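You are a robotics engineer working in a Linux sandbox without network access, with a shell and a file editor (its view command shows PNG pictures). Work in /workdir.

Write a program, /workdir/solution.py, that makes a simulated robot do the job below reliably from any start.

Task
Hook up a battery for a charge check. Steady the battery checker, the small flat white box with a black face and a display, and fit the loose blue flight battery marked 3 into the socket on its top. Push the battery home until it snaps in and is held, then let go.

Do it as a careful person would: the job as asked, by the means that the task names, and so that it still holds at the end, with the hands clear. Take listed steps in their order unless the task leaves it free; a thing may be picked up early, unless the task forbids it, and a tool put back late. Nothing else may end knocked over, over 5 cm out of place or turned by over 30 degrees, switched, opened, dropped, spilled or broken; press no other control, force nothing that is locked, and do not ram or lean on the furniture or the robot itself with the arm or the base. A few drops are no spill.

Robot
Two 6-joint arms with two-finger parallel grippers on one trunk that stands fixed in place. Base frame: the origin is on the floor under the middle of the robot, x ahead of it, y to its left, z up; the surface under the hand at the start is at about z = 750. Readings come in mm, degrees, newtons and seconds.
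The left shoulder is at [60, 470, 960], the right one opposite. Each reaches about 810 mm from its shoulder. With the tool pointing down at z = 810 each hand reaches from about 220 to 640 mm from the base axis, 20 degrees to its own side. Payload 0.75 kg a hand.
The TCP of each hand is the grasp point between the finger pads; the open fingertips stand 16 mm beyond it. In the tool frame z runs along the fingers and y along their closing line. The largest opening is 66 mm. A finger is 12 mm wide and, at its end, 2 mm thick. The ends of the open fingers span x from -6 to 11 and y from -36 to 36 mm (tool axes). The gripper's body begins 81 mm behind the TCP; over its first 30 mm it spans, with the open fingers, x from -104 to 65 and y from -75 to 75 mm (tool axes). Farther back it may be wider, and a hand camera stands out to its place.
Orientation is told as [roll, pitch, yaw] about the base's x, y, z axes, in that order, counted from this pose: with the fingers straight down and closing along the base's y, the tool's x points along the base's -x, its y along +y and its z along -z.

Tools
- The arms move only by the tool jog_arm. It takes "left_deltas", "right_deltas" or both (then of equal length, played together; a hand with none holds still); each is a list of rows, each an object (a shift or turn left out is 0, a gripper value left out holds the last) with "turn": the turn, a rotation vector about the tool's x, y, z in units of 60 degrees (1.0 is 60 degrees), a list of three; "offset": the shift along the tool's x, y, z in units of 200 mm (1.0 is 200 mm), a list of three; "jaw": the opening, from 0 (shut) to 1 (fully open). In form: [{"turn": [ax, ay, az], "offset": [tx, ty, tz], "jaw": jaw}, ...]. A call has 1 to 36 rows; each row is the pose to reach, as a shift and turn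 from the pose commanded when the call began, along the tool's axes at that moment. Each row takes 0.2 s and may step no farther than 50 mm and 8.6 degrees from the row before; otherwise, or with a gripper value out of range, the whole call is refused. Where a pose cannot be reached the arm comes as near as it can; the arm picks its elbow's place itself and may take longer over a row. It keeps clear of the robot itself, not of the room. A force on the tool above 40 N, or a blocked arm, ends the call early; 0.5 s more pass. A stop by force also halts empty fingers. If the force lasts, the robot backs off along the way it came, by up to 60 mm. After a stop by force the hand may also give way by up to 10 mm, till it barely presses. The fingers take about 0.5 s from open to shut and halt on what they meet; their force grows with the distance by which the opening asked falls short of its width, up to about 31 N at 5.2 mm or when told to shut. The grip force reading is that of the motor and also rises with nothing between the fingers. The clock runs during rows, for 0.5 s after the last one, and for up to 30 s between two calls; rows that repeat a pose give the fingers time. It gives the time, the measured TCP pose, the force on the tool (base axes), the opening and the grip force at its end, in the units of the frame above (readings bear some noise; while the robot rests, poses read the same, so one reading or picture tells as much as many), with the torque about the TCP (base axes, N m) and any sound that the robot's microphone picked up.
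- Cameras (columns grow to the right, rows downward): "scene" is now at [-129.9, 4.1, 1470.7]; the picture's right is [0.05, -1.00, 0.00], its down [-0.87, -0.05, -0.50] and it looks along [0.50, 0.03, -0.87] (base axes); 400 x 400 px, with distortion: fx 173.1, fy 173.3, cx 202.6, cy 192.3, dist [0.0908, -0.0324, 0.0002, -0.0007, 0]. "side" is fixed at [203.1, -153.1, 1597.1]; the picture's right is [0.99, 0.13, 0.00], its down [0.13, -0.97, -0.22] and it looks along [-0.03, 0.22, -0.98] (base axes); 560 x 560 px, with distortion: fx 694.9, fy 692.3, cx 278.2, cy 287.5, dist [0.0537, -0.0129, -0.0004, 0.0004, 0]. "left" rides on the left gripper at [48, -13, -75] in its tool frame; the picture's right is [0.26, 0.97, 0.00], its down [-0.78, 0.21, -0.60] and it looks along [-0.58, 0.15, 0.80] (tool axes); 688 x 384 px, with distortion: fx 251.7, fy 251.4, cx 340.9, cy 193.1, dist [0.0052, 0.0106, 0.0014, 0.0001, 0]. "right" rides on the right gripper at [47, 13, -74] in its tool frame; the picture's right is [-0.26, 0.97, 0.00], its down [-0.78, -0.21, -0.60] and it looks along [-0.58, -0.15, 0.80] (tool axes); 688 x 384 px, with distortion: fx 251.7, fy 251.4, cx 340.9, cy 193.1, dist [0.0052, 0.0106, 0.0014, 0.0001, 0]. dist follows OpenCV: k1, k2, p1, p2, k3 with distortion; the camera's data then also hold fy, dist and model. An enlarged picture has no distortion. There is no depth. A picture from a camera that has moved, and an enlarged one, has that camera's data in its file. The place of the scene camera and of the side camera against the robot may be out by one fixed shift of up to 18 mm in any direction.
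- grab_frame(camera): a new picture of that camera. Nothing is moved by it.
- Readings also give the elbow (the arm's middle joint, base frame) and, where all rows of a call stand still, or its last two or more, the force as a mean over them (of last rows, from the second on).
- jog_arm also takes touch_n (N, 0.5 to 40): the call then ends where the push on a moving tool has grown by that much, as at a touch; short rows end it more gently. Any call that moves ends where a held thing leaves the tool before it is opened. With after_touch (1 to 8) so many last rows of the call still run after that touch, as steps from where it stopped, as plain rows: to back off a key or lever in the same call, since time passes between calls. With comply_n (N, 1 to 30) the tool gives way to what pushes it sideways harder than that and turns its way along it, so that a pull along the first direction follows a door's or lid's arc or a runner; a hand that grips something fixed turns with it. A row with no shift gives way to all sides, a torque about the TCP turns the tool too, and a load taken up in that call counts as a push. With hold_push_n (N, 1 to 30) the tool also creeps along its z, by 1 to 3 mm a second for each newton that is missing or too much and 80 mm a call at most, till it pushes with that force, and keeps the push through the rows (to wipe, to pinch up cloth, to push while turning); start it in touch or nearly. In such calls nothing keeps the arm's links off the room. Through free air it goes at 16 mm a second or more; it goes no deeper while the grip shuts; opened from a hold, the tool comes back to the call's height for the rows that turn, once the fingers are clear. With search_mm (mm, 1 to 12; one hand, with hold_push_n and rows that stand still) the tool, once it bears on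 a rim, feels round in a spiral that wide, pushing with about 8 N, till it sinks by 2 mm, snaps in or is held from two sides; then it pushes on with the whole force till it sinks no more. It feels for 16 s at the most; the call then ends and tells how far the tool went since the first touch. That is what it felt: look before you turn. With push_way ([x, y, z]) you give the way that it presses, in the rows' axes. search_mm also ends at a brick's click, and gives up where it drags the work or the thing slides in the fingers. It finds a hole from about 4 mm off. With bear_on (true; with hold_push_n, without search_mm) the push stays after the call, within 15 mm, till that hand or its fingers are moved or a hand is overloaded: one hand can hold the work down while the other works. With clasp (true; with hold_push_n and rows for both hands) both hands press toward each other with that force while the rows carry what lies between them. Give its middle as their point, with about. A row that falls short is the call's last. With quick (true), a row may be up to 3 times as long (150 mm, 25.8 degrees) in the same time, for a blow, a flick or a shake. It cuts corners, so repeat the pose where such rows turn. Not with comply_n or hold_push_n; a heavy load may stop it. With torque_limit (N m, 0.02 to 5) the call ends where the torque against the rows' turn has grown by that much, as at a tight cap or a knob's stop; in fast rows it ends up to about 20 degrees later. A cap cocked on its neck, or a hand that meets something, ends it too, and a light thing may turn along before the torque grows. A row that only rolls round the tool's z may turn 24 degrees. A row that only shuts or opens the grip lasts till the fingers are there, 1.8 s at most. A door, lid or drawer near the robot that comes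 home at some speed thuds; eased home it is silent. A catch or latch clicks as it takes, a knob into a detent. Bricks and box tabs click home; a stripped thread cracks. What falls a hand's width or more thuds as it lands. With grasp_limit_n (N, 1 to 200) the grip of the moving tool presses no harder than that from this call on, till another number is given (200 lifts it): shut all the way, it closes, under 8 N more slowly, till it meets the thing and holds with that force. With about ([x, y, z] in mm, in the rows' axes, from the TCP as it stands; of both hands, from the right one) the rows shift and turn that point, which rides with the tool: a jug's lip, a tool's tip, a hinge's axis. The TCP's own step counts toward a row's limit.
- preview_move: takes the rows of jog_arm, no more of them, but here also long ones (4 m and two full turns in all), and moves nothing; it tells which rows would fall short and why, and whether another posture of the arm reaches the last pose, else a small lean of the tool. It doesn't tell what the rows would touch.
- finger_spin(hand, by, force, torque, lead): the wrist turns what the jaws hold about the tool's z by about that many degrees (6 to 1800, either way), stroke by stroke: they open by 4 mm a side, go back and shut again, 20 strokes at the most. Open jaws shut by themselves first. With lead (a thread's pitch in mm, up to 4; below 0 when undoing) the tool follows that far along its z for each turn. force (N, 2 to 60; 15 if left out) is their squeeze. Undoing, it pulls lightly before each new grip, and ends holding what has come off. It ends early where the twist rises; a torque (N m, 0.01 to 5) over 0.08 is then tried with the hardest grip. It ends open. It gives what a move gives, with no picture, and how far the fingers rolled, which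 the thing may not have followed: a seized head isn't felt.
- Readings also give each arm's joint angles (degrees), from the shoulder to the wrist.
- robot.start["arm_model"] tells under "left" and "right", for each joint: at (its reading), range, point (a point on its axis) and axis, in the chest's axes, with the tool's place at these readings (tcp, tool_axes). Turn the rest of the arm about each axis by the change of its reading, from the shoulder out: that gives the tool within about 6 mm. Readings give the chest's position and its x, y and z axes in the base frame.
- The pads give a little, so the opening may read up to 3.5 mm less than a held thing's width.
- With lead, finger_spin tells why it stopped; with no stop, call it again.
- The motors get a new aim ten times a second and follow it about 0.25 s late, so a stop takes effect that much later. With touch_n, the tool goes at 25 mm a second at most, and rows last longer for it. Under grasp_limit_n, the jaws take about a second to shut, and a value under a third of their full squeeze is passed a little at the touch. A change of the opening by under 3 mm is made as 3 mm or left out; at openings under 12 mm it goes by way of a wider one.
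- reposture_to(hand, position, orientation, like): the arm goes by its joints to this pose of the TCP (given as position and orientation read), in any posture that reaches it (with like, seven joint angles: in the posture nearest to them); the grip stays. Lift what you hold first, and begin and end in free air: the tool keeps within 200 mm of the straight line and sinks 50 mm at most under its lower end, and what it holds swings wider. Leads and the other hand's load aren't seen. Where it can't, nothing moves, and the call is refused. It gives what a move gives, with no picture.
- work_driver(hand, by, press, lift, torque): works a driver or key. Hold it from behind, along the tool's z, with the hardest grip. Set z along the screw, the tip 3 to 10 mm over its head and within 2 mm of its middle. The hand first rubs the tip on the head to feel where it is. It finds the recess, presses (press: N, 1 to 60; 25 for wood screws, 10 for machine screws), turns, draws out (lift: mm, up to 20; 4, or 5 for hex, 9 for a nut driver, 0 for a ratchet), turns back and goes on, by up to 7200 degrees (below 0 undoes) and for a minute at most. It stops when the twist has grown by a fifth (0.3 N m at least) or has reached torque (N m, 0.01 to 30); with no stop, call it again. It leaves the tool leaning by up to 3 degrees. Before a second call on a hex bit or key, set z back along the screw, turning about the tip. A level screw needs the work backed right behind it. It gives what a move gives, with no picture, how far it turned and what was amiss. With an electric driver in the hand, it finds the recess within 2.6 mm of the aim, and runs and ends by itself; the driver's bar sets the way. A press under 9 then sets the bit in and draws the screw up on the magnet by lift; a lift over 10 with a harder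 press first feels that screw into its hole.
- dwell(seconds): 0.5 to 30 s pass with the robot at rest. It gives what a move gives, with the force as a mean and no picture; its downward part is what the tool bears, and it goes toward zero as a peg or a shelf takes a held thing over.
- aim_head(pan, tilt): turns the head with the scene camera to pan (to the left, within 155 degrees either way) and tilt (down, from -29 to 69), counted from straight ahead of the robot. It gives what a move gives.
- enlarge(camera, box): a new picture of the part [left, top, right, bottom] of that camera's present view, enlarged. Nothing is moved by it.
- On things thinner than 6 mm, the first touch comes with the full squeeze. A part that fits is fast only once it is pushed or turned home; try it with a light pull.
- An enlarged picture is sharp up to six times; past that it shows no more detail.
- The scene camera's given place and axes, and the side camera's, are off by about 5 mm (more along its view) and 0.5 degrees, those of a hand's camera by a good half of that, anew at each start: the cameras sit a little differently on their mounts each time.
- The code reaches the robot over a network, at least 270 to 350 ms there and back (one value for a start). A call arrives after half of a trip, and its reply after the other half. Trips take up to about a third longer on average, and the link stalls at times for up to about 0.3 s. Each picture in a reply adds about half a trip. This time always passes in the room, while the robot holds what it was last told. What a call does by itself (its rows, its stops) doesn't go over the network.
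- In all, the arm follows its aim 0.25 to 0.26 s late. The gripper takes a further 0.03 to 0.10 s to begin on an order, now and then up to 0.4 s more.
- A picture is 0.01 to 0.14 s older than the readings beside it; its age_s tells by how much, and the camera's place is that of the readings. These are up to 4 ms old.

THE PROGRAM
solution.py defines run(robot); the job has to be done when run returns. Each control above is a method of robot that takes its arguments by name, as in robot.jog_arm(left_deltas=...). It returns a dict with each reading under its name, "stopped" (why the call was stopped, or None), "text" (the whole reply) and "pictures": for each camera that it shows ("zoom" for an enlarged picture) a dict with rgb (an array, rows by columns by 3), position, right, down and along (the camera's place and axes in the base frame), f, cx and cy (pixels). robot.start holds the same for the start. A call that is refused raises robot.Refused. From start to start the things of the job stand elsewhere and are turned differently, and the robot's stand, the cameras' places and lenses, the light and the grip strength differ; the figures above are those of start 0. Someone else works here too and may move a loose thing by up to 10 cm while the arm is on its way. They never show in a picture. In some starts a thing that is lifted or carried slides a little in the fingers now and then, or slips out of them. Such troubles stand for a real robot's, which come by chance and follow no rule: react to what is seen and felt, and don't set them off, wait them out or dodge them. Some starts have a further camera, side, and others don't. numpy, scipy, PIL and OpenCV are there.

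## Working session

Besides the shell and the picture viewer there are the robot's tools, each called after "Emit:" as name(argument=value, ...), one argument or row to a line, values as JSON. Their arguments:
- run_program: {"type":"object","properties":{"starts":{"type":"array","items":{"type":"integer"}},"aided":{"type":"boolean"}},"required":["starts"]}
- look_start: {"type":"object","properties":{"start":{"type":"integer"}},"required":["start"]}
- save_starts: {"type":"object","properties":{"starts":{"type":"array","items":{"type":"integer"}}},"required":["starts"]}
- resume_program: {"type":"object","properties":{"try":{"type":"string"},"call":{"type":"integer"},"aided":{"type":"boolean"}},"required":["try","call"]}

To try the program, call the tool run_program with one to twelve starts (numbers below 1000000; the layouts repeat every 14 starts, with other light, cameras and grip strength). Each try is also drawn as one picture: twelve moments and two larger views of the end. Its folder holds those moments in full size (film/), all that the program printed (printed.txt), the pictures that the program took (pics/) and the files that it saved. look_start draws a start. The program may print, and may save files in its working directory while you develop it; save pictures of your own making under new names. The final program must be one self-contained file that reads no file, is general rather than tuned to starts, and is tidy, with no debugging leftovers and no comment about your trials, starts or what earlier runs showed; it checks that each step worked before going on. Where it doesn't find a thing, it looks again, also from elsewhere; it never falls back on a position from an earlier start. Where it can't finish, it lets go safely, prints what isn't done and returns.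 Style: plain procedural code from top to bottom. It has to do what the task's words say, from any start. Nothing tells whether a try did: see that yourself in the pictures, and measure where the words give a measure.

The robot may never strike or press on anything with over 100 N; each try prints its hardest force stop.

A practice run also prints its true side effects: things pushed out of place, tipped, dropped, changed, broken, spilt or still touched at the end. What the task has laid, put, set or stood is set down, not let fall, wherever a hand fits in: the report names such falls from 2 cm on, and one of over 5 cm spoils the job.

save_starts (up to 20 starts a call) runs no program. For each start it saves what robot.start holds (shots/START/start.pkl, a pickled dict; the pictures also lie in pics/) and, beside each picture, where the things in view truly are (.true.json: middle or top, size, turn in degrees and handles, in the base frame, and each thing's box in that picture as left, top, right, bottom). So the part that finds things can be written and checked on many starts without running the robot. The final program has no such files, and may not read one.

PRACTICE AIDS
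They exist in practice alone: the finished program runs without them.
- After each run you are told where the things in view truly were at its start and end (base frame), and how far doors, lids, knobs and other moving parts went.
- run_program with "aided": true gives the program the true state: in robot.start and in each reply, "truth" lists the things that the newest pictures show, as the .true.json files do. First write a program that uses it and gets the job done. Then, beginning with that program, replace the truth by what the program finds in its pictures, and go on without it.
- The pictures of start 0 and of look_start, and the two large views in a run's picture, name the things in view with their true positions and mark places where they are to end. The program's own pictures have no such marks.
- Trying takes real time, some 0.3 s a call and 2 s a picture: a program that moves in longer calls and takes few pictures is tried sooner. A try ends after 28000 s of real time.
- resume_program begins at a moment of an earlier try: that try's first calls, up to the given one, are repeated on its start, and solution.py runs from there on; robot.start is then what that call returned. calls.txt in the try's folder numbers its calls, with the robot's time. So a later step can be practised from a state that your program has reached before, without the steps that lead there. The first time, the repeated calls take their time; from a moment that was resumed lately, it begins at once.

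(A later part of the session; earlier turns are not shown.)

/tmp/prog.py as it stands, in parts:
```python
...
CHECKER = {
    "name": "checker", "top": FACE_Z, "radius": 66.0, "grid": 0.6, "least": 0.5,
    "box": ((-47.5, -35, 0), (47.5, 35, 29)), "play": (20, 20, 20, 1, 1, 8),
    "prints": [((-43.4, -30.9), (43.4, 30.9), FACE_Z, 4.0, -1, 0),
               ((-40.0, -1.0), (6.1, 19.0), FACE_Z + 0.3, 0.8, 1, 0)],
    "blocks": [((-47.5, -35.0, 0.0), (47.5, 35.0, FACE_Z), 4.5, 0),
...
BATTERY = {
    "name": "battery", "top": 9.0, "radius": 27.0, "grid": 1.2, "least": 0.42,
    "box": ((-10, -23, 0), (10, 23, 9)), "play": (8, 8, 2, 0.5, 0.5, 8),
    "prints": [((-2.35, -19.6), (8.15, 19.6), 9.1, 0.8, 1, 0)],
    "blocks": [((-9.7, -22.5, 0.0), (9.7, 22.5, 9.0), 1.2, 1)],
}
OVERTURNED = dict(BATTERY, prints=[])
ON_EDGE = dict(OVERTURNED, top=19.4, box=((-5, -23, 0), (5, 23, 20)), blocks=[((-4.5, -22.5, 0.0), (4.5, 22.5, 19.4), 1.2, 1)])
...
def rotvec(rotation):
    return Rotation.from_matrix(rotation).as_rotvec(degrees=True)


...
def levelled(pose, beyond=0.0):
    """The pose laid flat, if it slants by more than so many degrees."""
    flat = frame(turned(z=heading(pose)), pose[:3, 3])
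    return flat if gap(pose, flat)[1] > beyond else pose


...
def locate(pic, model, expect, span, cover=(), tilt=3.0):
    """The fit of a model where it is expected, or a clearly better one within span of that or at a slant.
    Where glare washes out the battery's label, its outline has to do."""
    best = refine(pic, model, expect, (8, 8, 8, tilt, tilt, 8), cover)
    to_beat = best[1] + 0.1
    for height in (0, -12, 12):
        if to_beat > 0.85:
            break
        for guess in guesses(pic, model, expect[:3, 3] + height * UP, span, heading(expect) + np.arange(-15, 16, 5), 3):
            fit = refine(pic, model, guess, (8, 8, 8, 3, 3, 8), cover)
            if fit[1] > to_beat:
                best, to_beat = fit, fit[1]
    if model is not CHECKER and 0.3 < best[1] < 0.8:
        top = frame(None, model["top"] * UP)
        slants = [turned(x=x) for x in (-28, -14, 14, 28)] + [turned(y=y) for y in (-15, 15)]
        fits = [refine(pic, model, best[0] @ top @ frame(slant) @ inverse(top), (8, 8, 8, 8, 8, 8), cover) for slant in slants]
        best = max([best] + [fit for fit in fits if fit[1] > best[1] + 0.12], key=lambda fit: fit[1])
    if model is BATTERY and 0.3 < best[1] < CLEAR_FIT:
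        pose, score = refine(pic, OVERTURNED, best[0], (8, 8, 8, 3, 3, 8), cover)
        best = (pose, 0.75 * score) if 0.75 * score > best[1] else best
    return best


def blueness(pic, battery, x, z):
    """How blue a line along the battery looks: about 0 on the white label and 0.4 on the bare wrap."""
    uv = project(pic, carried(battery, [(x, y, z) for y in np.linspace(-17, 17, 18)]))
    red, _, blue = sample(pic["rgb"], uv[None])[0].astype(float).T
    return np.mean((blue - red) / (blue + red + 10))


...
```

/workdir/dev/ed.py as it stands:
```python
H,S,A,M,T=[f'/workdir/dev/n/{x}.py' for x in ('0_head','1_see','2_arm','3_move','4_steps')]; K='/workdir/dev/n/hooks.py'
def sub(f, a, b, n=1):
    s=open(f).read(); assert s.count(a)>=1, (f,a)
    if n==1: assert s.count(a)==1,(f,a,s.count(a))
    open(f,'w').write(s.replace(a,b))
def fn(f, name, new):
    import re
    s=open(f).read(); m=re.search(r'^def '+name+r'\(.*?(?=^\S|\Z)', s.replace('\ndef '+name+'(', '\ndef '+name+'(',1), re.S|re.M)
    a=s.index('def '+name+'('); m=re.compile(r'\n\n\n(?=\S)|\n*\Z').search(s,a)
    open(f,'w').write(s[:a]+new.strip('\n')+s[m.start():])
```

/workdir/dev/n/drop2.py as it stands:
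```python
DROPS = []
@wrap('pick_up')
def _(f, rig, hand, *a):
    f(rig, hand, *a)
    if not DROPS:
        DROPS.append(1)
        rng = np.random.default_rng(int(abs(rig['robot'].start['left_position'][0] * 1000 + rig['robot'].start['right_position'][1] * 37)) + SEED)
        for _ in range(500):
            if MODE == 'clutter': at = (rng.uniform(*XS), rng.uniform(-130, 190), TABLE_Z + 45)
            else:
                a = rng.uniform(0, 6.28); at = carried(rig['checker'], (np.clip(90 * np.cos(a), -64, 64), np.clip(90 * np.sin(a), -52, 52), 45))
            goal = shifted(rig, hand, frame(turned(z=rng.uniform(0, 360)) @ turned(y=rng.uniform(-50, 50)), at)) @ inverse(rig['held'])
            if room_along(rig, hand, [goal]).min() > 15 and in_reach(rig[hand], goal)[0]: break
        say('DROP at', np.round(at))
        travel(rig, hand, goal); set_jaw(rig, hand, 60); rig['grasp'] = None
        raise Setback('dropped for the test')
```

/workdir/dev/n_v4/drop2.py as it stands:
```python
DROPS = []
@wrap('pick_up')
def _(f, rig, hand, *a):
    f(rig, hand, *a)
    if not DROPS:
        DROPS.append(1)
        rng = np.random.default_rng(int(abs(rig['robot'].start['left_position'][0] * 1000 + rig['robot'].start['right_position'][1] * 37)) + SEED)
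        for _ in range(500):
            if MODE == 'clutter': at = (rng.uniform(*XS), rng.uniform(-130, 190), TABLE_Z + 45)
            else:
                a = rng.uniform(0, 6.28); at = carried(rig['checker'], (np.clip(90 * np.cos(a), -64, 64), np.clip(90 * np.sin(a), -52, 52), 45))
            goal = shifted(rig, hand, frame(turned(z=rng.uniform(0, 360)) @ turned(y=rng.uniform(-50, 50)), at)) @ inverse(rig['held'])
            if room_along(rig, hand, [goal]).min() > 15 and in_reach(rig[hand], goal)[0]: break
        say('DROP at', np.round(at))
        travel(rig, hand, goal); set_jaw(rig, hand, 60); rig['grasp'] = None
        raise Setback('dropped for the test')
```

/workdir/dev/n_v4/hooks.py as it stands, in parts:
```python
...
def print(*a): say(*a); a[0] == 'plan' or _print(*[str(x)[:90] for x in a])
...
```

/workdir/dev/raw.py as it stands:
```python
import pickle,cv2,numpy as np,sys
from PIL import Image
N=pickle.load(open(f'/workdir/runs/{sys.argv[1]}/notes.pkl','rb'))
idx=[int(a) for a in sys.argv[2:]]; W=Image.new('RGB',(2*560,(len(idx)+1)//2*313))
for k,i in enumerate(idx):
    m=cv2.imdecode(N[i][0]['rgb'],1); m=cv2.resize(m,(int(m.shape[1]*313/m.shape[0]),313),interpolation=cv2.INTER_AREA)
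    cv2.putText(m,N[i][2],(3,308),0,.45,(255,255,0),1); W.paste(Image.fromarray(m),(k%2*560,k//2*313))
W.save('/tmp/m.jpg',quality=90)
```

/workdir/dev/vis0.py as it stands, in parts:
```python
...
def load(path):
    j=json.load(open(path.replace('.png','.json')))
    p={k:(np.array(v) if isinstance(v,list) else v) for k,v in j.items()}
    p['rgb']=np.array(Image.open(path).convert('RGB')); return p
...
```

Emit:
run_program(
  starts=[150,151,152,153,155,159],
)

```text
start 150: the program ran to its end; ended at 494 s after 277 calls; force stops 0; side effects: none; picture: runs/038_start150/film.png
truly, at the start (base frame, mm): battery checker middle [349.0, 19.0, 764.0], turned -152.0 degrees; bench scale tare button middle [474.0, -105.0, 769.0], slid to -0.0 (shut 0.0, open 2.0); white remote elevator stick middle [515.0, 280.0, 803.0], turned to 0.0 degrees (shut 0.0, open 22.0); white remote flight mode switch middle [490.0, 325.0, 787.0], slid to 4.0 (shut 0.0, open 8.0); white remote throttle stick middle [502.0, 369.0, 802.0], turned to -0.0 degrees (shut 0.0, open 32.0); white remote nose-up trim button middle [503.0, 303.0, 786.0], slid to -0.0 (shut 0.0, open 1.0); white remote power button middle [508.0, 326.0, 786.0], slid to -0.0 (shut 0.0, open 1.0); white remote aileron gimbal middle [515.0, 280.0, 786.0], turned to 0.0 degrees (shut -22.0, open 22.0); remote control middle [488.0, 324.0, 768.0], turned -85.0 degrees; white remote rudder gimbal middle [508.0, 369.0, 786.0], turned to 0.0 degrees (shut -22.0, open 22.0); number 3 flight battery middle [300.0, 150.0, 754.0], turned -90.0 degrees; bench scale middle [560.0, -50.0, 759.0], turned -90.0 degrees; balsa sheet middle [540.0, -280.0, 753.0], turned -96.0 degrees; balsa offcut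 middle [689.0, 6.0, 753.0], turned -98.0 degrees; starboard sport plane propeller middle [717.0, 228.0, 796.0], turned to -0.0 degrees (shut 0.0, open 360.0); port sport plane propeller middle [711.0, 100.0, 796.0], turned to -0.0 degrees (shut 0.0, open 360.0)
truly, at the end (base frame, mm): battery checker middle [292.0, 70.0, 764.0], turned -155.0 degrees; white remote flight mode switch middle [490.0, 325.0, 787.0], slid to 4.0 (shut 0.0, open 8.0); white remote elevator stick middle [515.0, 280.0, 803.0], turned to 0.0 degrees (shut 0.0, open 22.0); white remote nose-up trim button middle [503.0, 303.0, 786.0], slid to -0.0 (shut 0.0, open 1.0); remote control middle [488.0, 324.0, 768.0], turned -85.0 degrees; white remote throttle stick middle [502.0, 369.0, 802.0], turned to -0.0 degrees (shut 0.0, open 32.0); white remote power button middle [508.0, 326.0, 786.0], slid to -0.0 (shut 0.0, open 1.0); white remote aileron gimbal middle [515.0, 280.0, 786.0], turned to 0.0 degrees (shut -22.0, open 22.0); white remote rudder gimbal middle [508.0, 369.0, 786.0], turned to 0.0 degrees (shut -22.0, open 22.0); number 3 flight battery middle [266.0, 60.0, 775.0], turned -154.0 degrees; balsa sheet middle [540.0, -280.0, 753.0], turned -96.0 degrees; plywood doubler middle [475.0, -480.0, 751.0], turned -79.0 degrees; balsa offcut middle [615.0, -395.0, 753.0], turned -15.0 degrees; bench scale middle [560.0, -50.0, 759.0], turned -90.0 degrees; sanding block middle [620.0, -450.0, 765.0], turned -10.0 degrees; foam offcut middle [474.0, -584.0, 753.0], turned -70.0 degrees
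truly, parts that move: bench scale tare button slides from 0 (shut) to 2 (open) mm: -0 at the start, -0 to -0 on the way, -0 at the end; white remote elevator stick turns from 0 (shut) to 22 (open) degrees: 0 at the start, 0 to 0 on the way, 0 at the end; white remote flight mode switch slides from 0 (shut) to 8 (open) mm: 4 at the start, 4 to 4 on the way, 4 at the end; white remote throttle stick turns from 0 (shut) to 32 (open) degrees: -0 at the start, -0 to -0 on the way, -0 at the end; white remote nose-up trim button slides from 0 (shut) to 1 (open) mm: -0 at the start, -0 to -0 on the way, -0 at the end; white remote power button slides from 0 (shut) to 1 (open) mm: -0 at the start, -0 to -0 on the way, -0 at the end; white remote aileron gimbal turns from -22 (shut) to 22 (open) degrees: 0 at the start, 0 to 0 on the way, 0 at the end; white remote rudder gimbal turns from -22 (shut) to 22 (open) degrees: 0 at the start, 0 to 0 on the way, 0 at the end
Setback: dropped for the test
The battery is home and held, and the display shows its charge.
cpu 40

start 151: the program ran to its end; ended at 330 s after 183 calls; force stops 0; side effects: none; picture: runs/038_start151/film.png
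truly, at the start (base frame, mm): battery checker middle [370.0, -35.0, 764.0], turned 158.0 degrees; number 3 flight battery middle [300.0, 50.0, 754.0], turned -90.0 degrees; bench scale tare button middle [474.0, -205.0, 769.0], slid to -0.0 (shut 0.0, open 2.0); white remote elevator stick middle [515.0, 180.0, 803.0], turned to 0.0 degrees (shut 0.0, open 22.0); white remote right steering trim button middle [496.0, 179.0, 786.0], slid to -0.0 (shut 0.0, open 1.0); white remote throttle stick middle [502.0, 269.0, 802.0], turned to -0.0 degrees (shut 0.0, open 32.0); white remote aileron gimbal middle [515.0, 180.0, 786.0], turned to 0.0 degrees (shut -22.0, open 22.0); white remote right turning trim button middle [489.0, 258.0, 786.0], slid to -0.0 (shut 0.0, open 1.0); white remote power button middle [508.0, 226.0, 786.0], slid to -0.0 (shut 0.0, open 1.0); white remote left turning trim button middle [488.0, 271.0, 786.0], slid to -0.0 (shut 0.0, open 1.0); remote control middle [488.0, 224.0, 768.0], turned -85.0 degrees; white remote rudder gimbal middle [508.0, 269.0, 786.0], turned to 0.0 degrees (shut -22.0, open 22.0); bench scale middle [560.0, -150.0, 759.0], turned -90.0 degrees; balsa sheet middle [540.0, -380.0, 753.0], turned -96.0 degrees; balsa offcut middle [689.0, -94.0, 753.0], turned -98.0 degrees
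truly, at the end (base frame, mm): battery checker middle [372.0, -37.0, 764.0], turned 158.0 degrees; white remote throttle stick middle [502.0, 269.0, 802.0], turned to -0.0 degrees (shut 0.0, open 32.0); bench scale tare button middle [474.0, -205.0, 769.0], slid to -0.0 (shut 0.0, open 2.0); white remote rudder gimbal middle [508.0, 269.0, 786.0], turned to 0.0 degrees (shut -22.0, open 22.0); remote control middle [488.0, 224.0, 768.0], turned -85.0 degrees; white remote power button middle [508.0, 226.0, 786.0], slid to -0.0 (shut 0.0, open 1.0); white remote right steering trim button middle [496.0, 179.0, 786.0], slid to -0.0 (shut 0.0, open 1.0); white remote elevator stick middle [515.0, 180.0, 803.0], turned to 0.0 degrees (shut 0.0, open 22.0); white remote aileron gimbal middle [515.0, 180.0, 786.0], turned to 0.0 degrees (shut -22.0, open 22.0); balsa sheet middle [540.0, -380.0, 753.0], turned -96.0 degrees; number 3 flight battery middle [346.0, -25.0, 775.0], turned 157.0 degrees; bench scale middle [560.0, -150.0, 759.0], turned -90.0 degrees; plywood doubler middle [475.0, -580.0, 751.0], turned -79.0 degrees; instruction leaflet middle [558.0, 544.0, 750.0], its own corners [[458.0, 614.0, 750.0], [458.0, 474.0, 750.0], [658.0, 474.0, 750.0], [658.0, 614.0, 750.0]], 100% lying open; port propeller middle [613.0, 516.0, 795.0], turned to 0.0 degrees (shut 0.0, open 360.0); spare wing panel middle [695.0, -380.0, 754.0], turned -90.0 degrees
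truly, parts that move: bench scale tare button slides from 0 (shut) to 2 (open) mm: -0 at the start, -0 to -0 on the way, -0 at the end; white remote elevator stick turns from 0 (shut) to 22 (open) degrees: 0 at the start, 0 to 0 on the way, 0 at the end; white remote right steering trim button slides from 0 (shut) to 1 (open) mm: -0 at the start, -0 to -0 on the way, -0 at the end; white remote throttle stick turns from 0 (shut) to 32 (open) degrees: -0 at the start, -0 to -0 on the way, -0 at the end; white remote aileron gimbal turns from -22 (shut) to 22 (open) degrees: 0 at the start, 0 to 0 on the way, 0 at the end; white remote right turning trim button slides from 0 (shut) to 1 (open) mm: -0 at the start, -0 to -0 on the way, -0 at the end; white remote power button slides from 0 (shut) to 1 (open) mm: -0 at the start, -0 to -0 on the way, -0 at the end; white remote left turning trim button slides from 0 (shut) to 1 (open) mm: -0 at the start, -0 to -0 on the way, -0 at the end
Setback: dropped for the test
The battery is home and held, and the display shows its charge.
cpu 30

start 152: the program ran to its end; ended at 311 s after 159 calls; force stops 0; side effects: none; picture: runs/038_start152/film.png
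truly, at the start (base frame, mm): battery checker middle [299.0, -69.0, 764.0], turned 161.0 degrees; white remote elevator stick middle [515.0, 280.0, 803.0], turned to 0.0 degrees (shut 0.0, open 22.0); bench scale tare button middle [474.0, -105.0, 769.0], slid to -0.0 (shut 0.0, open 2.0); white remote throttle stick middle [502.0, 369.0, 802.0], turned to -0.0 degrees (shut 0.0, open 32.0); white remote flight mode switch middle [490.0, 325.0, 787.0], slid to 4.0 (shut 0.0, open 8.0); white remote power button middle [508.0, 326.0, 786.0], slid to -0.0 (shut 0.0, open 1.0); white remote aileron gimbal middle [515.0, 280.0, 786.0], turned to 0.0 degrees (shut -22.0, open 22.0); white remote rate button middle [512.0, 348.0, 786.0], slid to -0.0 (shut 0.0, open 1.0); white remote rudder gimbal middle [508.0, 369.0, 786.0], turned to 0.0 degrees (shut -22.0, open 22.0); remote control middle [488.0, 324.0, 768.0], turned -85.0 degrees; bench scale middle [560.0, -50.0, 759.0], turned -90.0 degrees; number 3 flight battery middle [300.0, 150.0, 754.0], turned -90.0 degrees; balsa sheet middle [540.0, -280.0, 753.0], turned -96.0 degrees; starboard sport plane propeller middle [717.0, 228.0, 796.0], turned to -0.0 degrees (shut 0.0, open 360.0); charger mode switch middle [764.0, 359.0, 788.0], slid to 0.0 (shut 0.0, open 12.0); charger stop button middle [764.0, 386.0, 785.0], slid to -0.0 (shut 0.0, open 1.0)
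truly, at the end (base frame, mm): battery checker middle [299.0, -69.0, 764.0], turned 165.0 degrees; white remote flight mode switch middle [490.0, 325.0, 787.0], slid to 4.0 (shut 0.0, open 8.0); white remote elevator stick middle [515.0, 280.0, 803.0], turned to 0.0 degrees (shut 0.0, open 22.0); white remote throttle stick middle [502.0, 369.0, 802.0], turned to -0.0 degrees (shut 0.0, open 32.0); remote control middle [488.0, 324.0, 768.0], turned -85.0 degrees; white remote power button middle [508.0, 326.0, 786.0], slid to -0.0 (shut 0.0, open 1.0); white remote aileron gimbal middle [515.0, 280.0, 786.0], turned to 0.0 degrees (shut -22.0, open 22.0); white remote rate button middle [512.0, 348.0, 786.0], slid to -0.0 (shut 0.0, open 1.0); white remote rudder gimbal middle [508.0, 369.0, 786.0], turned to 0.0 degrees (shut -22.0, open 22.0); balsa sheet middle [540.0, -280.0, 753.0], turned -96.0 degrees; number 3 flight battery middle [272.0, -60.0, 775.0], turned 164.0 degrees; bench scale tare button middle [474.0, -105.0, 769.0], slid to -0.0 (shut 0.0, open 2.0); plywood doubler middle [475.0, -480.0, 751.0], turned -79.0 degrees; bench scale middle [560.0, -50.0, 759.0], turned -90.0 degrees; sanding block middle [620.0, -450.0, 765.0], turned -10.0 degrees; foam offcut middle [474.0, -584.0, 753.0], turned -70.0 degrees
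truly, parts that move: white remote elevator stick turns from 0 (shut) to 22 (open) degrees: 0 at the start, 0 to 0 on the way, 0 at the end; bench scale tare button slides from 0 (shut) to 2 (open) mm: -0 at the start, -0 to -0 on the way, -0 at the end; white remote throttle stick turns from 0 (shut) to 32 (open) degrees: -0 at the start, -0 to -0 on the way, -0 at the end; white remote flight mode switch slides from 0 (shut) to 8 (open) mm: 4 at the start, 4 to 4 on the way, 4 at the end; white remote power button slides from 0 (shut) to 1 (open) mm: -0 at the start, -0 to -0 on the way, -0 at the end; white remote aileron gimbal turns from -22 (shut) to 22 (open) degrees: 0 at the start, 0 to 0 on the way, 0 at the end; white remote rate button slides from 0 (shut) to 1 (open) mm: -0 at the start, -0 to -0 on the way, -0 at the end; white remote rudder gimbal turns from -22 (shut) to 22 (open) degrees: 0 at the start, 0 to 0 on the way, 0 at the end
Setback: dropped for the test
The battery is home and held, and the display shows its charge.
cpu 40

start 153: the program ran to its end; ended at 1254 s after 654 calls; force stops 0; side effects: none; picture: runs/038_start153/film.png
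truly, at the start (base frame, mm): battery checker middle [272.0, -91.0, 764.0], turned 132.0 degrees; number 3 flight battery middle [350.0, 100.0, 754.0], turned -90.0 degrees; bench scale tare button middle [524.0, -155.0, 769.0], slid to -0.0 (shut 0.0, open 2.0); white remote elevator stick middle [565.0, 230.0, 803.0], turned to 0.0 degrees (shut 0.0, open 22.0); white remote aileron gimbal middle [565.0, 230.0, 786.0], turned to 0.0 degrees (shut -22.0, open 22.0); white remote power button middle [558.0, 276.0, 786.0], slid to -0.0 (shut 0.0, open 1.0); remote control middle [538.0, 274.0, 768.0], turned -85.0 degrees; white remote throttle stick middle [552.0, 319.0, 802.0], turned to -0.0 degrees (shut 0.0, open 32.0); white remote rudder gimbal middle [558.0, 319.0, 786.0], turned to 0.0 degrees (shut -22.0, open 22.0); bench scale middle [610.0, -100.0, 759.0], turned -90.0 degrees; balsa sheet middle [590.0, -330.0, 753.0], turned -96.0 degrees
truly, at the end (base frame, mm): battery checker middle [330.0, -156.0, 764.0], turned 130.0 degrees; number 3 flight battery middle [314.0, -134.0, 775.0], turned 132.0 degrees; white remote throttle stick middle [552.0, 319.0, 802.0], turned to -0.0 degrees (shut 0.0, open 32.0); remote control middle [538.0, 274.0, 768.0], turned -85.0 degrees; white remote power button middle [558.0, 276.0, 786.0], slid to -0.0 (shut 0.0, open 1.0); white remote elevator stick middle [565.0, 230.0, 803.0], turned to 0.0 degrees (shut 0.0, open 22.0); white remote rudder gimbal middle [558.0, 319.0, 786.0], turned to 0.0 degrees (shut -22.0, open 22.0); white remote aileron gimbal middle [565.0, 230.0, 786.0], turned to 0.0 degrees (shut -22.0, open 22.0); balsa sheet middle [590.0, -330.0, 753.0], turned -96.0 degrees; plywood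 doubler middle [525.0, -530.0, 751.0], turned -79.0 degrees; bench scale middle [610.0, -100.0, 759.0], turned -90.0 degrees; balsa offcut middle [665.0, -445.0, 753.0], turned -15.0 degrees; foam offcut middle [524.0, -634.0, 753.0], turned -70.0 degrees; sanding block middle [670.0, -500.0, 765.0], turned -10.0 degrees; spare wing panel middle [745.0, -330.0, 754.0], turned -90.0 degrees
truly, parts that move: bench scale tare button slides from 0 (shut) to 2 (open) mm: -0 at the start, -0 to -0 on the way, -0 at the end; white remote elevator stick turns from 0 (shut) to 22 (open) degrees: 0 at the start, 0 to 0 on the way, 0 at the end; white remote aileron gimbal turns from -22 (shut) to 22 (open) degrees: 0 at the start, 0 to 0 on the way, 0 at the end; white remote power button slides from 0 (shut) to 1 (open) mm: -0 at the start, -0 to -0 on the way, -0 at the end; white remote throttle stick turns from 0 (shut) to 32 (open) degrees: -0 at the start, -0 to -0 on the way, -0 at the end; white remote rudder gimbal turns from -22 (shut) to 22 (open) degrees: 0 at the start, 0 to 0 on the way, 0 at the end; port sport plane propeller turns from 0 (shut) to 360 (open) degrees: -0 at the start, -0 to -0 on the way, -0 at the end; starboard sport plane propeller turns from 0 (shut) to 360 (open) degrees: -0 at the start, -0 to -0 on the way, -0 at the end
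Setback: dropped for the test
The battery is home and held, and the display shows its charge.
cpu 206

start 155: the program ran to its end; ended at 239 s after 125 calls; force stops 0; side effects: none; picture: runs/038_start155/film.png
truly, at the start (base frame, mm): battery checker middle [314.0, 24.0, 764.0], turned 177.0 degrees; white remote elevator stick middle [465.0, 280.0, 803.0], turned to 0.0 degrees (shut 0.0, open 22.0); white remote throttle stick middle [452.0, 369.0, 802.0], turned to -0.0 degrees (shut 0.0, open 32.0); white remote power button middle [458.0, 326.0, 786.0], slid to -0.0 (shut 0.0, open 1.0); white remote flight mode switch middle [440.0, 326.0, 787.0], slid to 4.0 (shut 0.0, open 8.0); white remote nose-down trim button middle [466.0, 306.0, 786.0], slid to -0.0 (shut 0.0, open 1.0); white remote nose-up trim button middle [453.0, 304.0, 786.0], slid to -0.0 (shut 0.0, open 1.0); white remote rate button middle [462.0, 348.0, 786.0], slid to -0.0 (shut 0.0, open 1.0); white remote light button middle [449.0, 349.0, 786.0], slid to -0.0 (shut 0.0, open 1.0); white remote left steering trim button middle [445.0, 293.0, 786.0], slid to -0.0 (shut 0.0, open 1.0); white remote right turning trim button middle [439.0, 358.0, 786.0], slid to -0.0 (shut 0.0, open 1.0); white remote aileron gimbal middle [465.0, 280.0, 786.0], turned to 0.0 degrees (shut -22.0, open 22.0); white remote rudder gimbal middle [458.0, 370.0, 786.0], turned to 0.0 degrees (shut -22.0, open 22.0); white remote right steering trim button middle [446.0, 280.0, 786.0], slid to -0.0 (shut 0.0, open 1.0); white remote left turning trim button middle [438.0, 371.0, 786.0], slid to -0.0 (shut 0.0, open 1.0); remote control middle [438.0, 324.0, 768.0], turned -85.0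 degrees
truly, at the end (base frame, mm): battery checker middle [345.0, 44.0, 764.0], turned 170.0 degrees; white remote left steering trim button middle [445.0, 293.0, 786.0], slid to -0.0 (shut 0.0, open 1.0); white remote right steering trim button middle [446.0, 280.0, 786.0], slid to -0.0 (shut 0.0, open 1.0); white remote elevator stick middle [465.0, 280.0, 803.0], turned to 0.0 degrees (shut 0.0, open 22.0); white remote flight mode switch middle [440.0, 326.0, 787.0], slid to 4.0 (shut 0.0, open 8.0); white remote nose-up trim button middle [453.0, 304.0, 786.0], slid to -0.0 (shut 0.0, open 1.0); white remote aileron gimbal middle [465.0, 280.0, 786.0], turned to 0.0 degrees (shut -22.0, open 22.0); white remote right turning trim button middle [439.0, 358.0, 786.0], slid to -0.0 (shut 0.0, open 1.0); white remote power button middle [458.0, 326.0, 786.0], slid to -0.0 (shut 0.0, open 1.0); white remote throttle stick middle [452.0, 369.0, 802.0], turned to -0.0 degrees (shut 0.0, open 32.0); white remote light button middle [449.0, 349.0, 786.0], slid to -0.0 (shut 0.0, open 1.0); white remote nose-down trim button middle [466.0, 306.0, 786.0], slid to -0.0 (shut 0.0, open 1.0); white remote left turning trim button middle [438.0, 371.0, 786.0], slid to -0.0 (shut 0.0, open 1.0); remote control middle [438.0, 324.0, 768.0], turned -85.0 degrees; white remote rate button middle [462.0, 348.0, 786.0], slid to -0.0 (shut 0.0, open 1.0); white remote rudder gimbal middle [458.0, 370.0, 786.0], turned to 0.0 degrees (shut -22.0, open 22.0)
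truly, parts that move: white remote elevator stick turns from 0 (shut) to 22 (open) degrees: 0 at the start, 0 to 0 on the way, 0 at the end; white remote throttle stick turns from 0 (shut) to 32 (open) degrees: -0 at the start, -0 to -0 on the way, -0 at the end; white remote power button slides from 0 (shut) to 1 (open) mm: -0 at the start, -0 to -0 on the way, -0 at the end; white remote flight mode switch slides from 0 (shut) to 8 (open) mm: 4 at the start, 4 to 4 on the way, 4 at the end; white remote nose-down trim button slides from 0 (shut) to 1 (open) mm: -0 at the start, -0 to -0 on the way, -0 at the end; white remote nose-up trim button slides from 0 (shut) to 1 (open) mm: -0 at the start, -0 to -0 on the way, -0 at the end; white remote rate button slides from 0 (shut) to 1 (open) mm: -0 at the start, -0 to -0 on the way, -0 at the end; white remote light button slides from 0 (shut) to 1 (open) mm: -0 at the start, -0 to -0 on the way, -0 at the end
Setback: dropped for the test
The battery is home and held, and the display shows its charge.
cpu 21

start 159: the program ran to its end; ended at 256 s after 139 calls; force stops 0; side effects: none; picture: runs/038_start159/film.png
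truly, at the start (base frame, mm): battery checker middle [277.0, -29.0, 764.0], turned -74.0 degrees; white remote throttle stick middle [502.0, 269.0, 802.0], turned to -0.0 degrees (shut 0.0, open 32.0); white remote elevator stick middle [515.0, 180.0, 803.0], turned to 0.0 degrees (shut 0.0, open 22.0); white remote flight mode switch middle [490.0, 226.0, 787.0], slid to 4.0 (shut 0.0, open 8.0); white remote power button middle [508.0, 226.0, 786.0], slid to -0.0 (shut 0.0, open 1.0); bench scale tare button middle [474.0, -205.0, 769.0], slid to -0.0 (shut 0.0, open 2.0); white remote aileron gimbal middle [515.0, 180.0, 786.0], turned to 0.0 degrees (shut -22.0, open 22.0); white remote rudder gimbal middle [508.0, 270.0, 786.0], turned to 0.0 degrees (shut -22.0, open 22.0); remote control middle [488.0, 224.0, 768.0], turned -85.0 degrees; number 3 flight battery middle [300.0, 50.0, 754.0], turned -90.0 degrees; bench scale middle [560.0, -150.0, 759.0], turned -90.0 degrees; balsa sheet middle [540.0, -380.0, 753.0], turned -96.0 degrees; starboard sport plane propeller middle [717.0, 128.0, 796.0], turned to -0.0 degrees (shut 0.0, open 360.0)
truly, at the end (base frame, mm): battery checker middle [241.0, -69.0, 764.0], turned -76.0 degrees; white remote throttle stick middle [502.0, 269.0, 802.0], turned to -0.0 degrees (shut 0.0, open 32.0); white remote flight mode switch middle [490.0, 226.0, 787.0], slid to 4.0 (shut 0.0, open 8.0); white remote rudder gimbal middle [508.0, 270.0, 786.0], turned to 0.0 degrees (shut -22.0, open 22.0); bench scale tare button middle [474.0, -205.0, 769.0], slid to -0.0 (shut 0.0, open 2.0); remote control middle [488.0, 224.0, 768.0], turned -85.0 degrees; white remote power button middle [508.0, 226.0, 786.0], slid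 to -0.0 (shut 0.0, open 1.0); white remote elevator stick middle [515.0, 180.0, 803.0], turned to 0.0 degrees (shut 0.0, open 22.0); white remote aileron gimbal middle [515.0, 180.0, 786.0], turned to 0.0 degrees (shut -22.0, open 22.0); number 3 flight battery middle [246.0, -96.0, 775.0], turned -76.0 degrees; balsa sheet middle [540.0, -380.0, 753.0], turned -96.0 degrees; bench scale middle [560.0, -150.0, 759.0], turned -90.0 degrees; plywood doubler middle [475.0, -580.0, 751.0], turned -79.0 degrees; instruction leaflet middle [558.0, 544.0, 750.0], its own corners [[458.0, 614.0, 750.0], [458.0, 474.0, 750.0], [658.0, 475.0, 750.0], [658.0, 615.0, 750.0]], 100% lying open; spare wing panel middle [695.0, -380.0, 754.0], turned -90.0 degrees; sanding block middle [620.0, -550.0, 765.0], turned -10.0 degrees
truly, parts that move: white remote throttle stick turns from 0 (shut) to 32 (open) degrees: -0 at the start, -0 to -0 on the way, -0 at the end; white remote elevator stick turns from 0 (shut) to 22 (open) degrees: 0 at the start, 0 to 0 on the way, 0 at the end; white remote flight mode switch slides from 0 (shut) to 8 (open) mm: 4 at the start, 4 to 4 on the way, 4 at the end; white remote power button slides from 0 (shut) to 1 (open) mm: -0 at the start, -0 to -0 on the way, -0 at the end; bench scale tare button slides from 0 (shut) to 2 (open) mm: -0 at the start, -0 to -0 on the way, -0 at the end; white remote aileron gimbal turns from -22 (shut) to 22 (open) degrees: 0 at the start, 0 to 0 on the way, 0 at the end; white remote rudder gimbal turns from -22 (shut) to 22 (open) degrees: 0 at the start, 0 to 0 on the way, 0 at the end; starboard sport plane propeller turns from 0 (shut) to 360 (open) degrees: -0 at the start, -0 to -0 on the way, -0 at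 the end
Setback: dropped for the test
The battery is home and held, and the display shows its charge.
cpu 18
```

```bash
cd /workdir; grep -E "^(--|Setback|DROP|While|   !)" runs/038_start153/trace.txt | cut -c1-110 | grep -v "raise_to\|draw_back" | paste -sd' ' | fold -w 220; grep -E " scene C" runs/038_start153/trace.txt | awk 'NR%2==0' | cut -c1-70
```

```text
-- carry_on c0 -- grasp c5 left (-90, 12) DROP at [313. -64. 795.] Setback: dropped for the test -- carry_on c39 -- turn_over c50 -- grasp c50 left (180, 0) -- set_down c74 ('left', (180, -47)) ('left', (180, 0)) -- carr
y_on c95 -- turn_over c108 -- grasp c108 left (180, 38) -- set_down c131 ('left', (180, -47)) ('left', (180, 0)) -- carry_on c153 -- turn_over c165 -- grasp c165 left (0, 0) -- set_down c193 ('left', (0, -47)) ('left', (
0, 0)) -- carry_on c212 -- turn_over c225 -- grasp c225 left (0, 18) -- set_down c248 ('left', (0, 18)) ('left', (0, 38)) -- carry_on c269 -- turn_over c282 -- grasp c282 left (180, 38) -- set_down c306 ('left', (180, -4
7)) ('left', (180, 0)) -- carry_on c327 -- turn_over c341 -- grasp c341 left (0, 0) -- set_down c367 ('left', (0, -47)) ('left', (0, 0)) -- carry_on c389 -- turn_over c402 -- grasp c402 left (0, 18) -- set_down c431 ('le
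ft', (0, 18)) ('left', (0, 38)) -- carry_on c452 -- turn_over c465 -- grasp c465 left (180, 38) -- set_down c488 ('left', (180, -47)) ('left', (180, 0)) -- carry_on c509 -- turn_over c521 -- grasp c521 left (0, 0) -- set
_down c547 ('left', (0, -47)) ('left', (0, 0)) -- carry_on c568 -- grasp c575 right (-90, -12) -- steady c601 left -- bring_over c616 -- lay c618 -- push_home c627    ! 639 ['heard: snap']
1 c2 t0 scene C0.95 [ 279.5 -104.4  752.5] [ -0.8   0.5 131.1]
10 c41 t83 scene C0.95 [ 279.3 -104.4  750.3] [ -0.8   0.4 131.1]
27 c97 t193 scene C0.55 [ 332.8 -165.5  750.6] [ -0.8   0.  132.1]
29 c99 t193 scene C0.96 [ 338.5 -170.8  748.8] [ -0.4   0.1 132. ]
44 c154 t306 scene C0.31 [ 311.4 -141.3  749.6] [ -0.2  -0.1 132.4]
46 c156 t306 scene C0.13 [476.8 336.1 748.1] [ -0.    0.1 -72.7]
48 c158 t306 scene C0.92 [ 338.2 -171.   749.9] [ -0.8   0.3 132. ]
64 c214 t426 scene C0.55 [ 331.7 -164.6  751.1] [ -0.7   0.  132.1]
66 c216 t426 scene C0.97 [ 338.4 -170.8  749.4] [ -0.4   0.2 131.9]
81 c270 t529 scene C0.31 [ 312.  -141.5  748.7] [ -0.2  -0.1 132.3]
83 c272 t529 scene C0.12 [248.  205.3 749.5] [  0.    0.  -90.5]
85 c274 t529 scene C0.92 [ 338.2 -171.   750. ] [ -0.8   0.3 132. ]
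100 c329 t641 scene C0.56 [ 331.7 -164.6  751.2] [ -0.7   0.1 132. ]
102 c331 t641 scene C0.96 [ 338.6 -170.9  748.9] [ -0.4   0.1 132. ]
119 c390 t762 scene C0.31 [ 311.5 -141.3  749.6] [ -0.3  -0.1 132.4]
121 c392 t762 scene C0.12 [248.3 244.  749.2] [  0.    0.  -90.6]
123 c394 t762 scene C0.92 [ 338.2 -171.   749.9] [ -0.8   0.4 132. ]
139 c454 t879 scene C0.56 [ 331.7 -164.7  751.3] [ -0.7   0.1 132. ]
141 c456 t879 scene C0.96 [ 338.6 -170.9  749. ] [ -0.4   0.1 132. ]
156 c510 t991 scene C0.31 [ 311.7 -141.4  749.2] [ -0.2  -0.1 132.5]
158 c512 t991 scene C0.13 [246.8 110.5 750.3] [  0.    0.  -90.5]
160 c514 t991 scene C0.92 [ 338.2 -171.   750. ] [ -0.8   0.3 132. ]
175 c570 t1102 scene C0.55 [ 331.7 -164.7  751.2] [ -0.7   0.1 132. ]
177 c572 t1102 scene C0.96 [ 338.6 -170.8  749. ] [ -0.4   0.2 132. ]
```

```bash
cd /workdir; grep -nE "^(-- (turn_over|set_down))|^[0-9]+ c[0-9]+ t[0-9]+ left" runs/038_start153/trace.txt | cut -c1-130 | grep -B2 "set_down" | grep -v "^--$"; grep -E " scene B0.[5-9]" runs/038_start153/trace.txt | cut -c1-80 | awk '!s[$3]++'
```

```text
38:23 c64 t128 left B0.67 [297.1 -37.8 747.6] [  -0.5    0.  -146.8] tip [-3.8  0.2  0.8]
40:24 c68 t135 left B0.67 [296.2 -38.  748.3] [  -0.6   -0.  -146.7] tip [-1.  -0.2  1.3]
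42:-- set_down c74 ('left', (180, -47)) ('left', (180, 0))
68:42 c121 t240 left B0.83 [301.1  33.6 749.2] [  -0.6   -1.2 -106.8] tip [-0.2 -0.5  6.4]
70:43 c125 t247 left B0.84 [301.   33.8 752. ] [  -0.7   -1.4 -106.8] tip [0.1 0.7 5.7]
72:-- set_down c131 ('left', (180, -47)) ('left', (180, 0))
99:60 c184 t364 left B0.80 [284.3   9.8 748.6] [  1.7 -17.5  61.1] tip [ 2.5  1.2 -0.5]
100:61 c187 t369 left B0.82 [284.5  10.1 748.1] [  3.2 -18.1  61.3] tip [1.2 0.6 2.3]
102:-- set_down c193 ('left', (0, -47)) ('left', (0, 0))
129:79 c239 t474 left B1.00 [285.7  23.  748.3] [ 1.5  0.  61.9] tip [-0.9 -1.6  3.1]
131:80 c243 t480 left B1.00 [285.2  22.7 749.6] [ 1.5  0.2 61.9] tip [ 0.4 -0.5  2.5]
133:-- set_down c248 ('left', (0, 18)) ('left', (0, 38))
157:97 c297 t578 left B0.84 [284.7   7.4 748.1] [  -0.5   -1.6 -104.1] tip [2.3 1.4 7.7]
159:98 c301 t584 left B0.82 [284.9   7.2 751.1] [  -0.6   -1.8 -104.1] tip [-1.6 -0.7  5.7]
161:-- set_down c306 ('left', (180, -47)) ('left', (180, 0))
188:116 c356 t692 left B0.70 [281.2  -0.4 750.6] [ 0.6 -0.5 60.6] tip [-0.9 -0.6 -2.1]
190:117 c360 t699 left B0.68 [281.4   1.5 748.8] [ 0.7 -0.7 60.8] tip [ 0.2 -0.3  0.8]
192:-- set_down c367 ('left', (0, -47)) ('left', (0, 0))
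221:136 c422 t818 left B0.99 [285.2  21.6 749.4] [  -1.6   -0.8 -120.7] tip [-0.4 -0.2  1.2]
222:137 c425 t823 left B1.00 [285.1  21.2 749. ] [  -1.2   -1.5 -120.7] tip [ 0.6 -0.1  3.3]
224:-- set_down c431 ('left', (0, 18)) ('left', (0, 38))
249:154 c478 t926 left B0.83 [288.2  12.5 748.2] [  -0.5   -0.2 -103.1] tip [ 0.3 -0.3  7. ]
251:155 c482 t932 left B0.83 [288.4  12.7 752. ] [  -0.6   -0.5 -103.1] tip [0.3 0.4 5.5]
253:-- set_down c488 ('left', (180, -47)) ('left', (180, 0))
278:171 c536 t1040 left B1.00 [285.8  11.9 751. ] [  -1.2   -1.5 -119.1] tip [ 0.1  0.9 -2.4]
280:172 c540 t1047 left B0.99 [284.9  10.2 748.8] [  -1.4   -1.6 -119.2] tip [-0.1 -0.4  1.7]
282:-- set_down c547 ('left', (0, -47)) ('left', (0, 0))
2 c3 t0 scene B0.57 [358.9  85.9 750.1] [  0.    0.  -90.1]
12 c43 t83 scene B0.51 [305.4 -53.4 750. ] [   0.     0.  -148.2]
35 c105 t193 scene B0.92 [307.   22.5 750.2] [   0.    -0.  -108.8]
54 c164 t306 scene B0.64 [290.5  -9.6 749.9] [  -0.     0.  -120.2]
72 c222 t426 scene B0.91 [293.8   8.8 750.1] [   0.    -0.  -120.1]
90 c279 t529 scene B0.90 [290.1  -4.3 750.1] [-0.   0.  73.1]
111 c340 t641 scene B0.62 [290.  -12.6 749.9] [   0.     0.  -120.9]
128 c399 t762 scene B0.90 [291.1   1.2 750.2] [   0.    -0.  -122.6]
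148 c463 t879 scene B0.92 [293.4   0.6 750.4] [   0.    -0.  -105.4]
166 c520 t991 scene B0.54 [290.7  -9.8 750.1] [  -0.    -0.  -120.6]
179 c574 t1102 scene B0.78 [296.3   9.5 750.2] [-0.   0.  67.2]
```

```bash
cd /workdir; grep -nE "^[0-9]+ c[0-9]+ t[0-9]+ left" runs/038_start153/trace.txt | cut -d: -f2 | cut -c1-100 | sed -n '1,200p' | awk '$1>=19 && $1<=26 || $1>=56 && $1<=63 || $1>=113&&$1<=119 || $1>=168&&$1<=174'; python3 dev/raw.py 038_start153 25 62 118 173 57 113
```

```text
20 c52 t111 left B0.89 [299.2 -35.6 750.3] [  -1.    15.1 -146.9] tip [-20.6  -1.5  59. ]
21 c54 t115 left B0.82 [299.2 -35.6 750. ] [  -1.2   14.4 -146.7] tip [-6.3 -1.9 28.6]
22 c56 t118 left B0.87 [300.1 -36.1 750.1] [   1.2   16.1 -147.1] tip [-3.8 -0.1 17.7]
23 c64 t128 left B0.67 [297.1 -37.8 747.6] [  -0.5    0.  -146.8] tip [-3.8  0.2  0.8]
24 c68 t135 left B0.67 [296.2 -38.  748.3] [  -0.6   -0.  -146.7] tip [-1.  -0.2  1.3]
25 c95 t193 left B0.87 [301.2 -33.2 796.1] [  -1.3   21.7 -147.4] tip [ 4.1 -0.   0.6]
56 c167 t337 left B0.73 [280.2   2.6 751.5] [ 0.3 -0.7 60.9] tip [ 3.3 -3.9 66. ]
57 c169 t341 left B0.85 [283.    6.3 753.2] [  0.6 -16.7  60.8] tip [ 5.2  1.1 29. ]
58 c171 t344 left B0.82 [282.6   6.7 752.9] [  2.7 -16.4  61.2] tip [ 4.6  0.5 17. ]
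59 c180 t357 left B0.85 [284.2   7.4 752.9] [  1.4 -19.9  61.1] tip [-1.1  0.8 -4.4]
60 c184 t364 left B0.80 [284.3   9.8 748.6] [  1.7 -17.5  61.1] tip [ 2.5  1.2 -0.5]
61 c187 t369 left B0.82 [284.5  10.1 748.1] [  3.2 -18.1  61.3] tip [1.2 0.6 2.3]
62 c212 t426 left B0.86 [282.8  13.4 791. ] [  2.3 -18.6  61.2] tip [ 2.5 -0.9  0.8]
113 c343 t673 left B0.89 [281.9   3.8 752.8] [  1.  -16.2  60.7] tip [16.9 -3.5 60.9]
114 c345 t677 left B0.85 [282.4   3.1 753.1] [  0.8 -14.3  60.6] tip [ 8.1  1.1 29.5]
115 c347 t680 left B0.70 [280.7  -0.2 751.1] [ 0.2 -0.3 60.3] tip [ 4.4  1.1 19.1]
116 c356 t692 left B0.70 [281.2  -0.4 750.6] [ 0.6 -0.5 60.6] tip [-0.9 -0.6 -2.1]
117 c360 t699 left B0.68 [281.4   1.5 748.8] [ 0.7 -0.7 60.8] tip [ 0.2 -0.3  0.8]
118 c389 t762 left B0.87 [282.5  11.7 792.4] [  1.3 -22.6  59.7] tip [-5.4 -0.1  0.9]
168 c523 t1023 left B0.99 [283.9  12.3 751.3] [  -0.7   -0.6 -119.2] tip [ 7.8  4.3 65.4]
169 c525 t1026 left B1.00 [285.1  12.3 751.7] [  -1.    -1.1 -119. ] tip [ 0.5 -0.9 30.3]
170 c527 t1029 left B1.00 [285.3  12.1 751.5] [  -1.2   -1.2 -119. ] tip [-0.2 -1.7 17.3]
171 c536 t1040 left B1.00 [285.8  11.9 751. ] [  -1.2   -1.5 -119.1] tip [ 0.1  0.9 -2.4]
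172 c540 t1047 left B0.99 [284.9  10.2 748.8] [  -1.4   -1.6 -119.2] tip [-0.1 -0.4  1.7]
173 c568 t1102 left B1.00 [283.4  13.9 792.3] [  -1.1   -0.4 -119.6] tip [-2.4  0.2  2. ]
```

View /tmp/m.jpg

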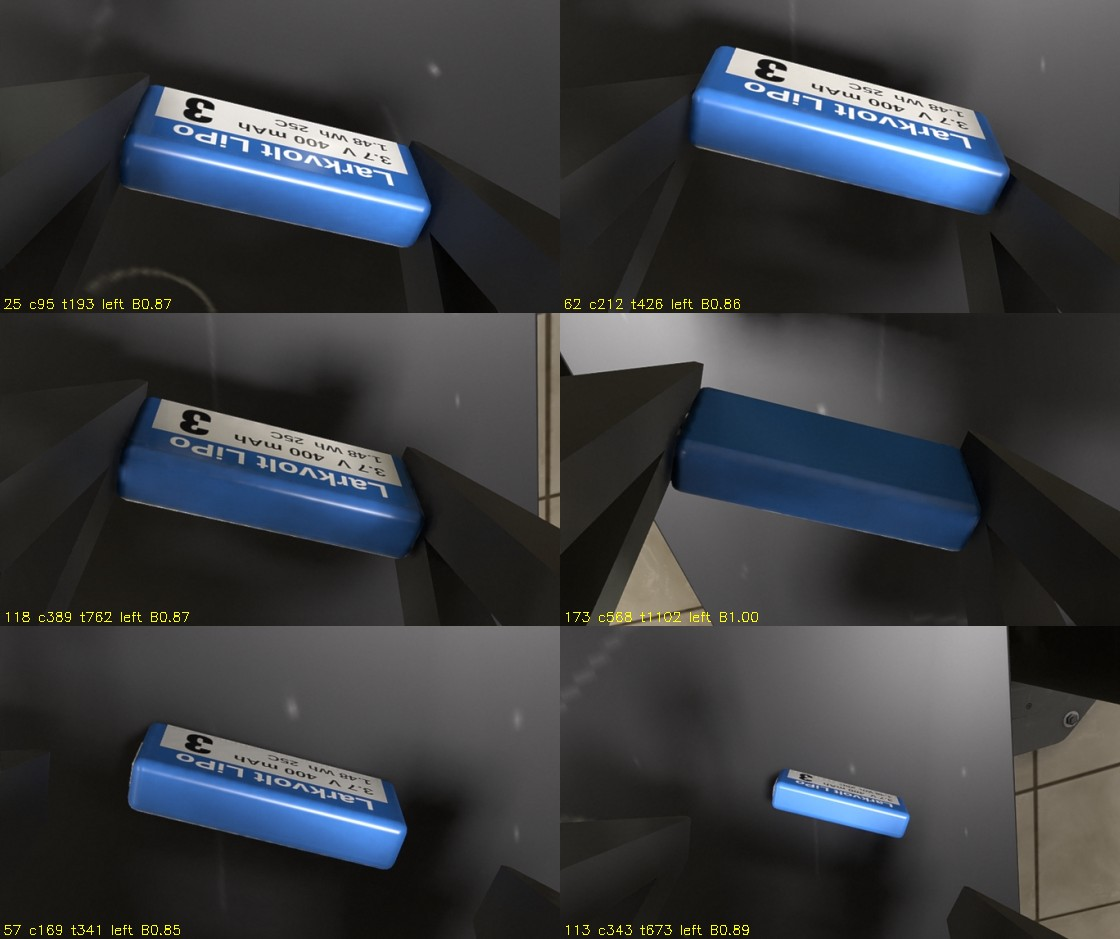

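```bash
cd /workdir; python3 - <<'E'
exec(open('dev/ed.py').read())
sub(S,'if model is not CHECKER and 0.3 < best[1] < 0.8:','if model in (BATTERY, OVERTURNED) and 0.3 < best[1] < 0.8:')
E
cat dev/n/[0-4]*.py > /tmp/prog.py; python3 - <<'E'
import pickle,sys,cv2,numpy as np
sys.path.insert(0,'/tmp'); from prog import *
np.set_printoptions(precision=2,suppress=True,linewidth=200)
N=pickle.load(open('/workdir/runs/038_start153/notes.pkl','rb'))
for i,turn in ((20,180),(21,180),(22,180),(24,180),(25,180),(57,0),(59,0),(61,0),(62,0),(114,0),(117,0),(118,0),(172,0),(173,0)):
    pic=dict(N[i][0],rgb=cv2.imdecode(N[i][0]['rgb'],1)); pose,sc,expect,span,cover=N[i][1]['B']
    p,s=locate(pic,ON_EDGE,expect,span,cover); ns=4.5 if turn else -4.5
    print(i,round(sc,2),round(s,2),p[:3,3],rotvec(levelled(p)[:3,:3].T@p[:3,:3]),np.array([blueness(pic,p,ns,z) for z in (2,4,6,8,10,13,16)]))
E
```

```text
20 0.89 0.69 [295.73 -37.91 748.48] [-0.55  0.14  0.  ] [-0.01 -0.02 -0.01 -0.02  0.01  0.2   0.32]
21 0.82 0.82 [299.2  -35.64 749.99] [-1.18 14.41  0.15] [0.34 0.4  0.19 0.15 0.25 0.28 0.26]
22 0.87 0.71 [296.47 -37.87 748.11] [-0.29  0.08  0.  ] [-0.02 -0.02 -0.02 -0.02 -0.01  0.37  0.3 ]
24 0.67 0.67 [296.16 -38.05 748.34] [-0.6  -0.01 -0.  ] [-0.02 -0.02 -0.02 -0.02 -0.02  0.48  0.27]
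25 0.87 0.62 [296.66 -36.12 794.07] [-1.04  0.78  0.01] [-0.01 -0.02 -0.02 -0.02 -0.01  0.42  0.25]
57 0.85 0.7 [280.95   2.63 751.58] [ 0.27 -0.95  0.  ] [-0.02 -0.03 -0.02 -0.03 -0.02  0.41  0.26]
59 0.85 0.65 [281.88   2.93 750.89] [ 0.31 -0.14  0.  ] [-0.02 -0.02 -0.02 -0.02 -0.02  0.46  0.26]
61 0.82 0.66 [282.8    5.75 746.47] [ 0.65 -0.5   0.  ] [-0.02 -0.02 -0.02 -0.02 -0.02  0.43  0.26]
62 0.86 0.66 [280.89   9.12 789.18] [ 0.9  -0.52  0.  ] [-0.02 -0.03 -0.03 -0.03 -0.03  0.44  0.27]
114 0.85 0.85 [282.42   3.05 753.09] [  0.76 -14.26   0.1 ] [0.3  0.37 0.19 0.15 0.24 0.28 0.25]
117 0.68 0.68 [281.38   1.48 748.82] [ 0.72 -0.7   0.  ] [-0.03 -0.04 -0.04 -0.04 -0.04  0.46  0.22]
118 0.87 0.6 [279.29   7.91 789.48] [ 2.31 -1.61  0.03] [-0.05 -0.05 -0.05 -0.06 -0.05  0.27  0.27]
172 0.99 0.99 [284.95  10.23 748.81] [-1.36 -1.64 -0.02] [0.53 0.52 0.52 0.52 0.51 0.51 0.5 ]
173 1.0 1.0 [283.44  13.93 792.34] [-1.11 -0.36 -0.  ] [0.49 0.49 0.49 0.49 0.48 0.47 0.47]
```

```bash
cd /workdir; (cat dev/n/[0-4]*.py dev/n/hooks.py; echo "SEED=5; MODE='checker'; XS=(405,430)"; cat dev/n/drop2.py) > solution.py; python3 -c "import solution"; rm -f trace.txt
```

```text
(no output)
```

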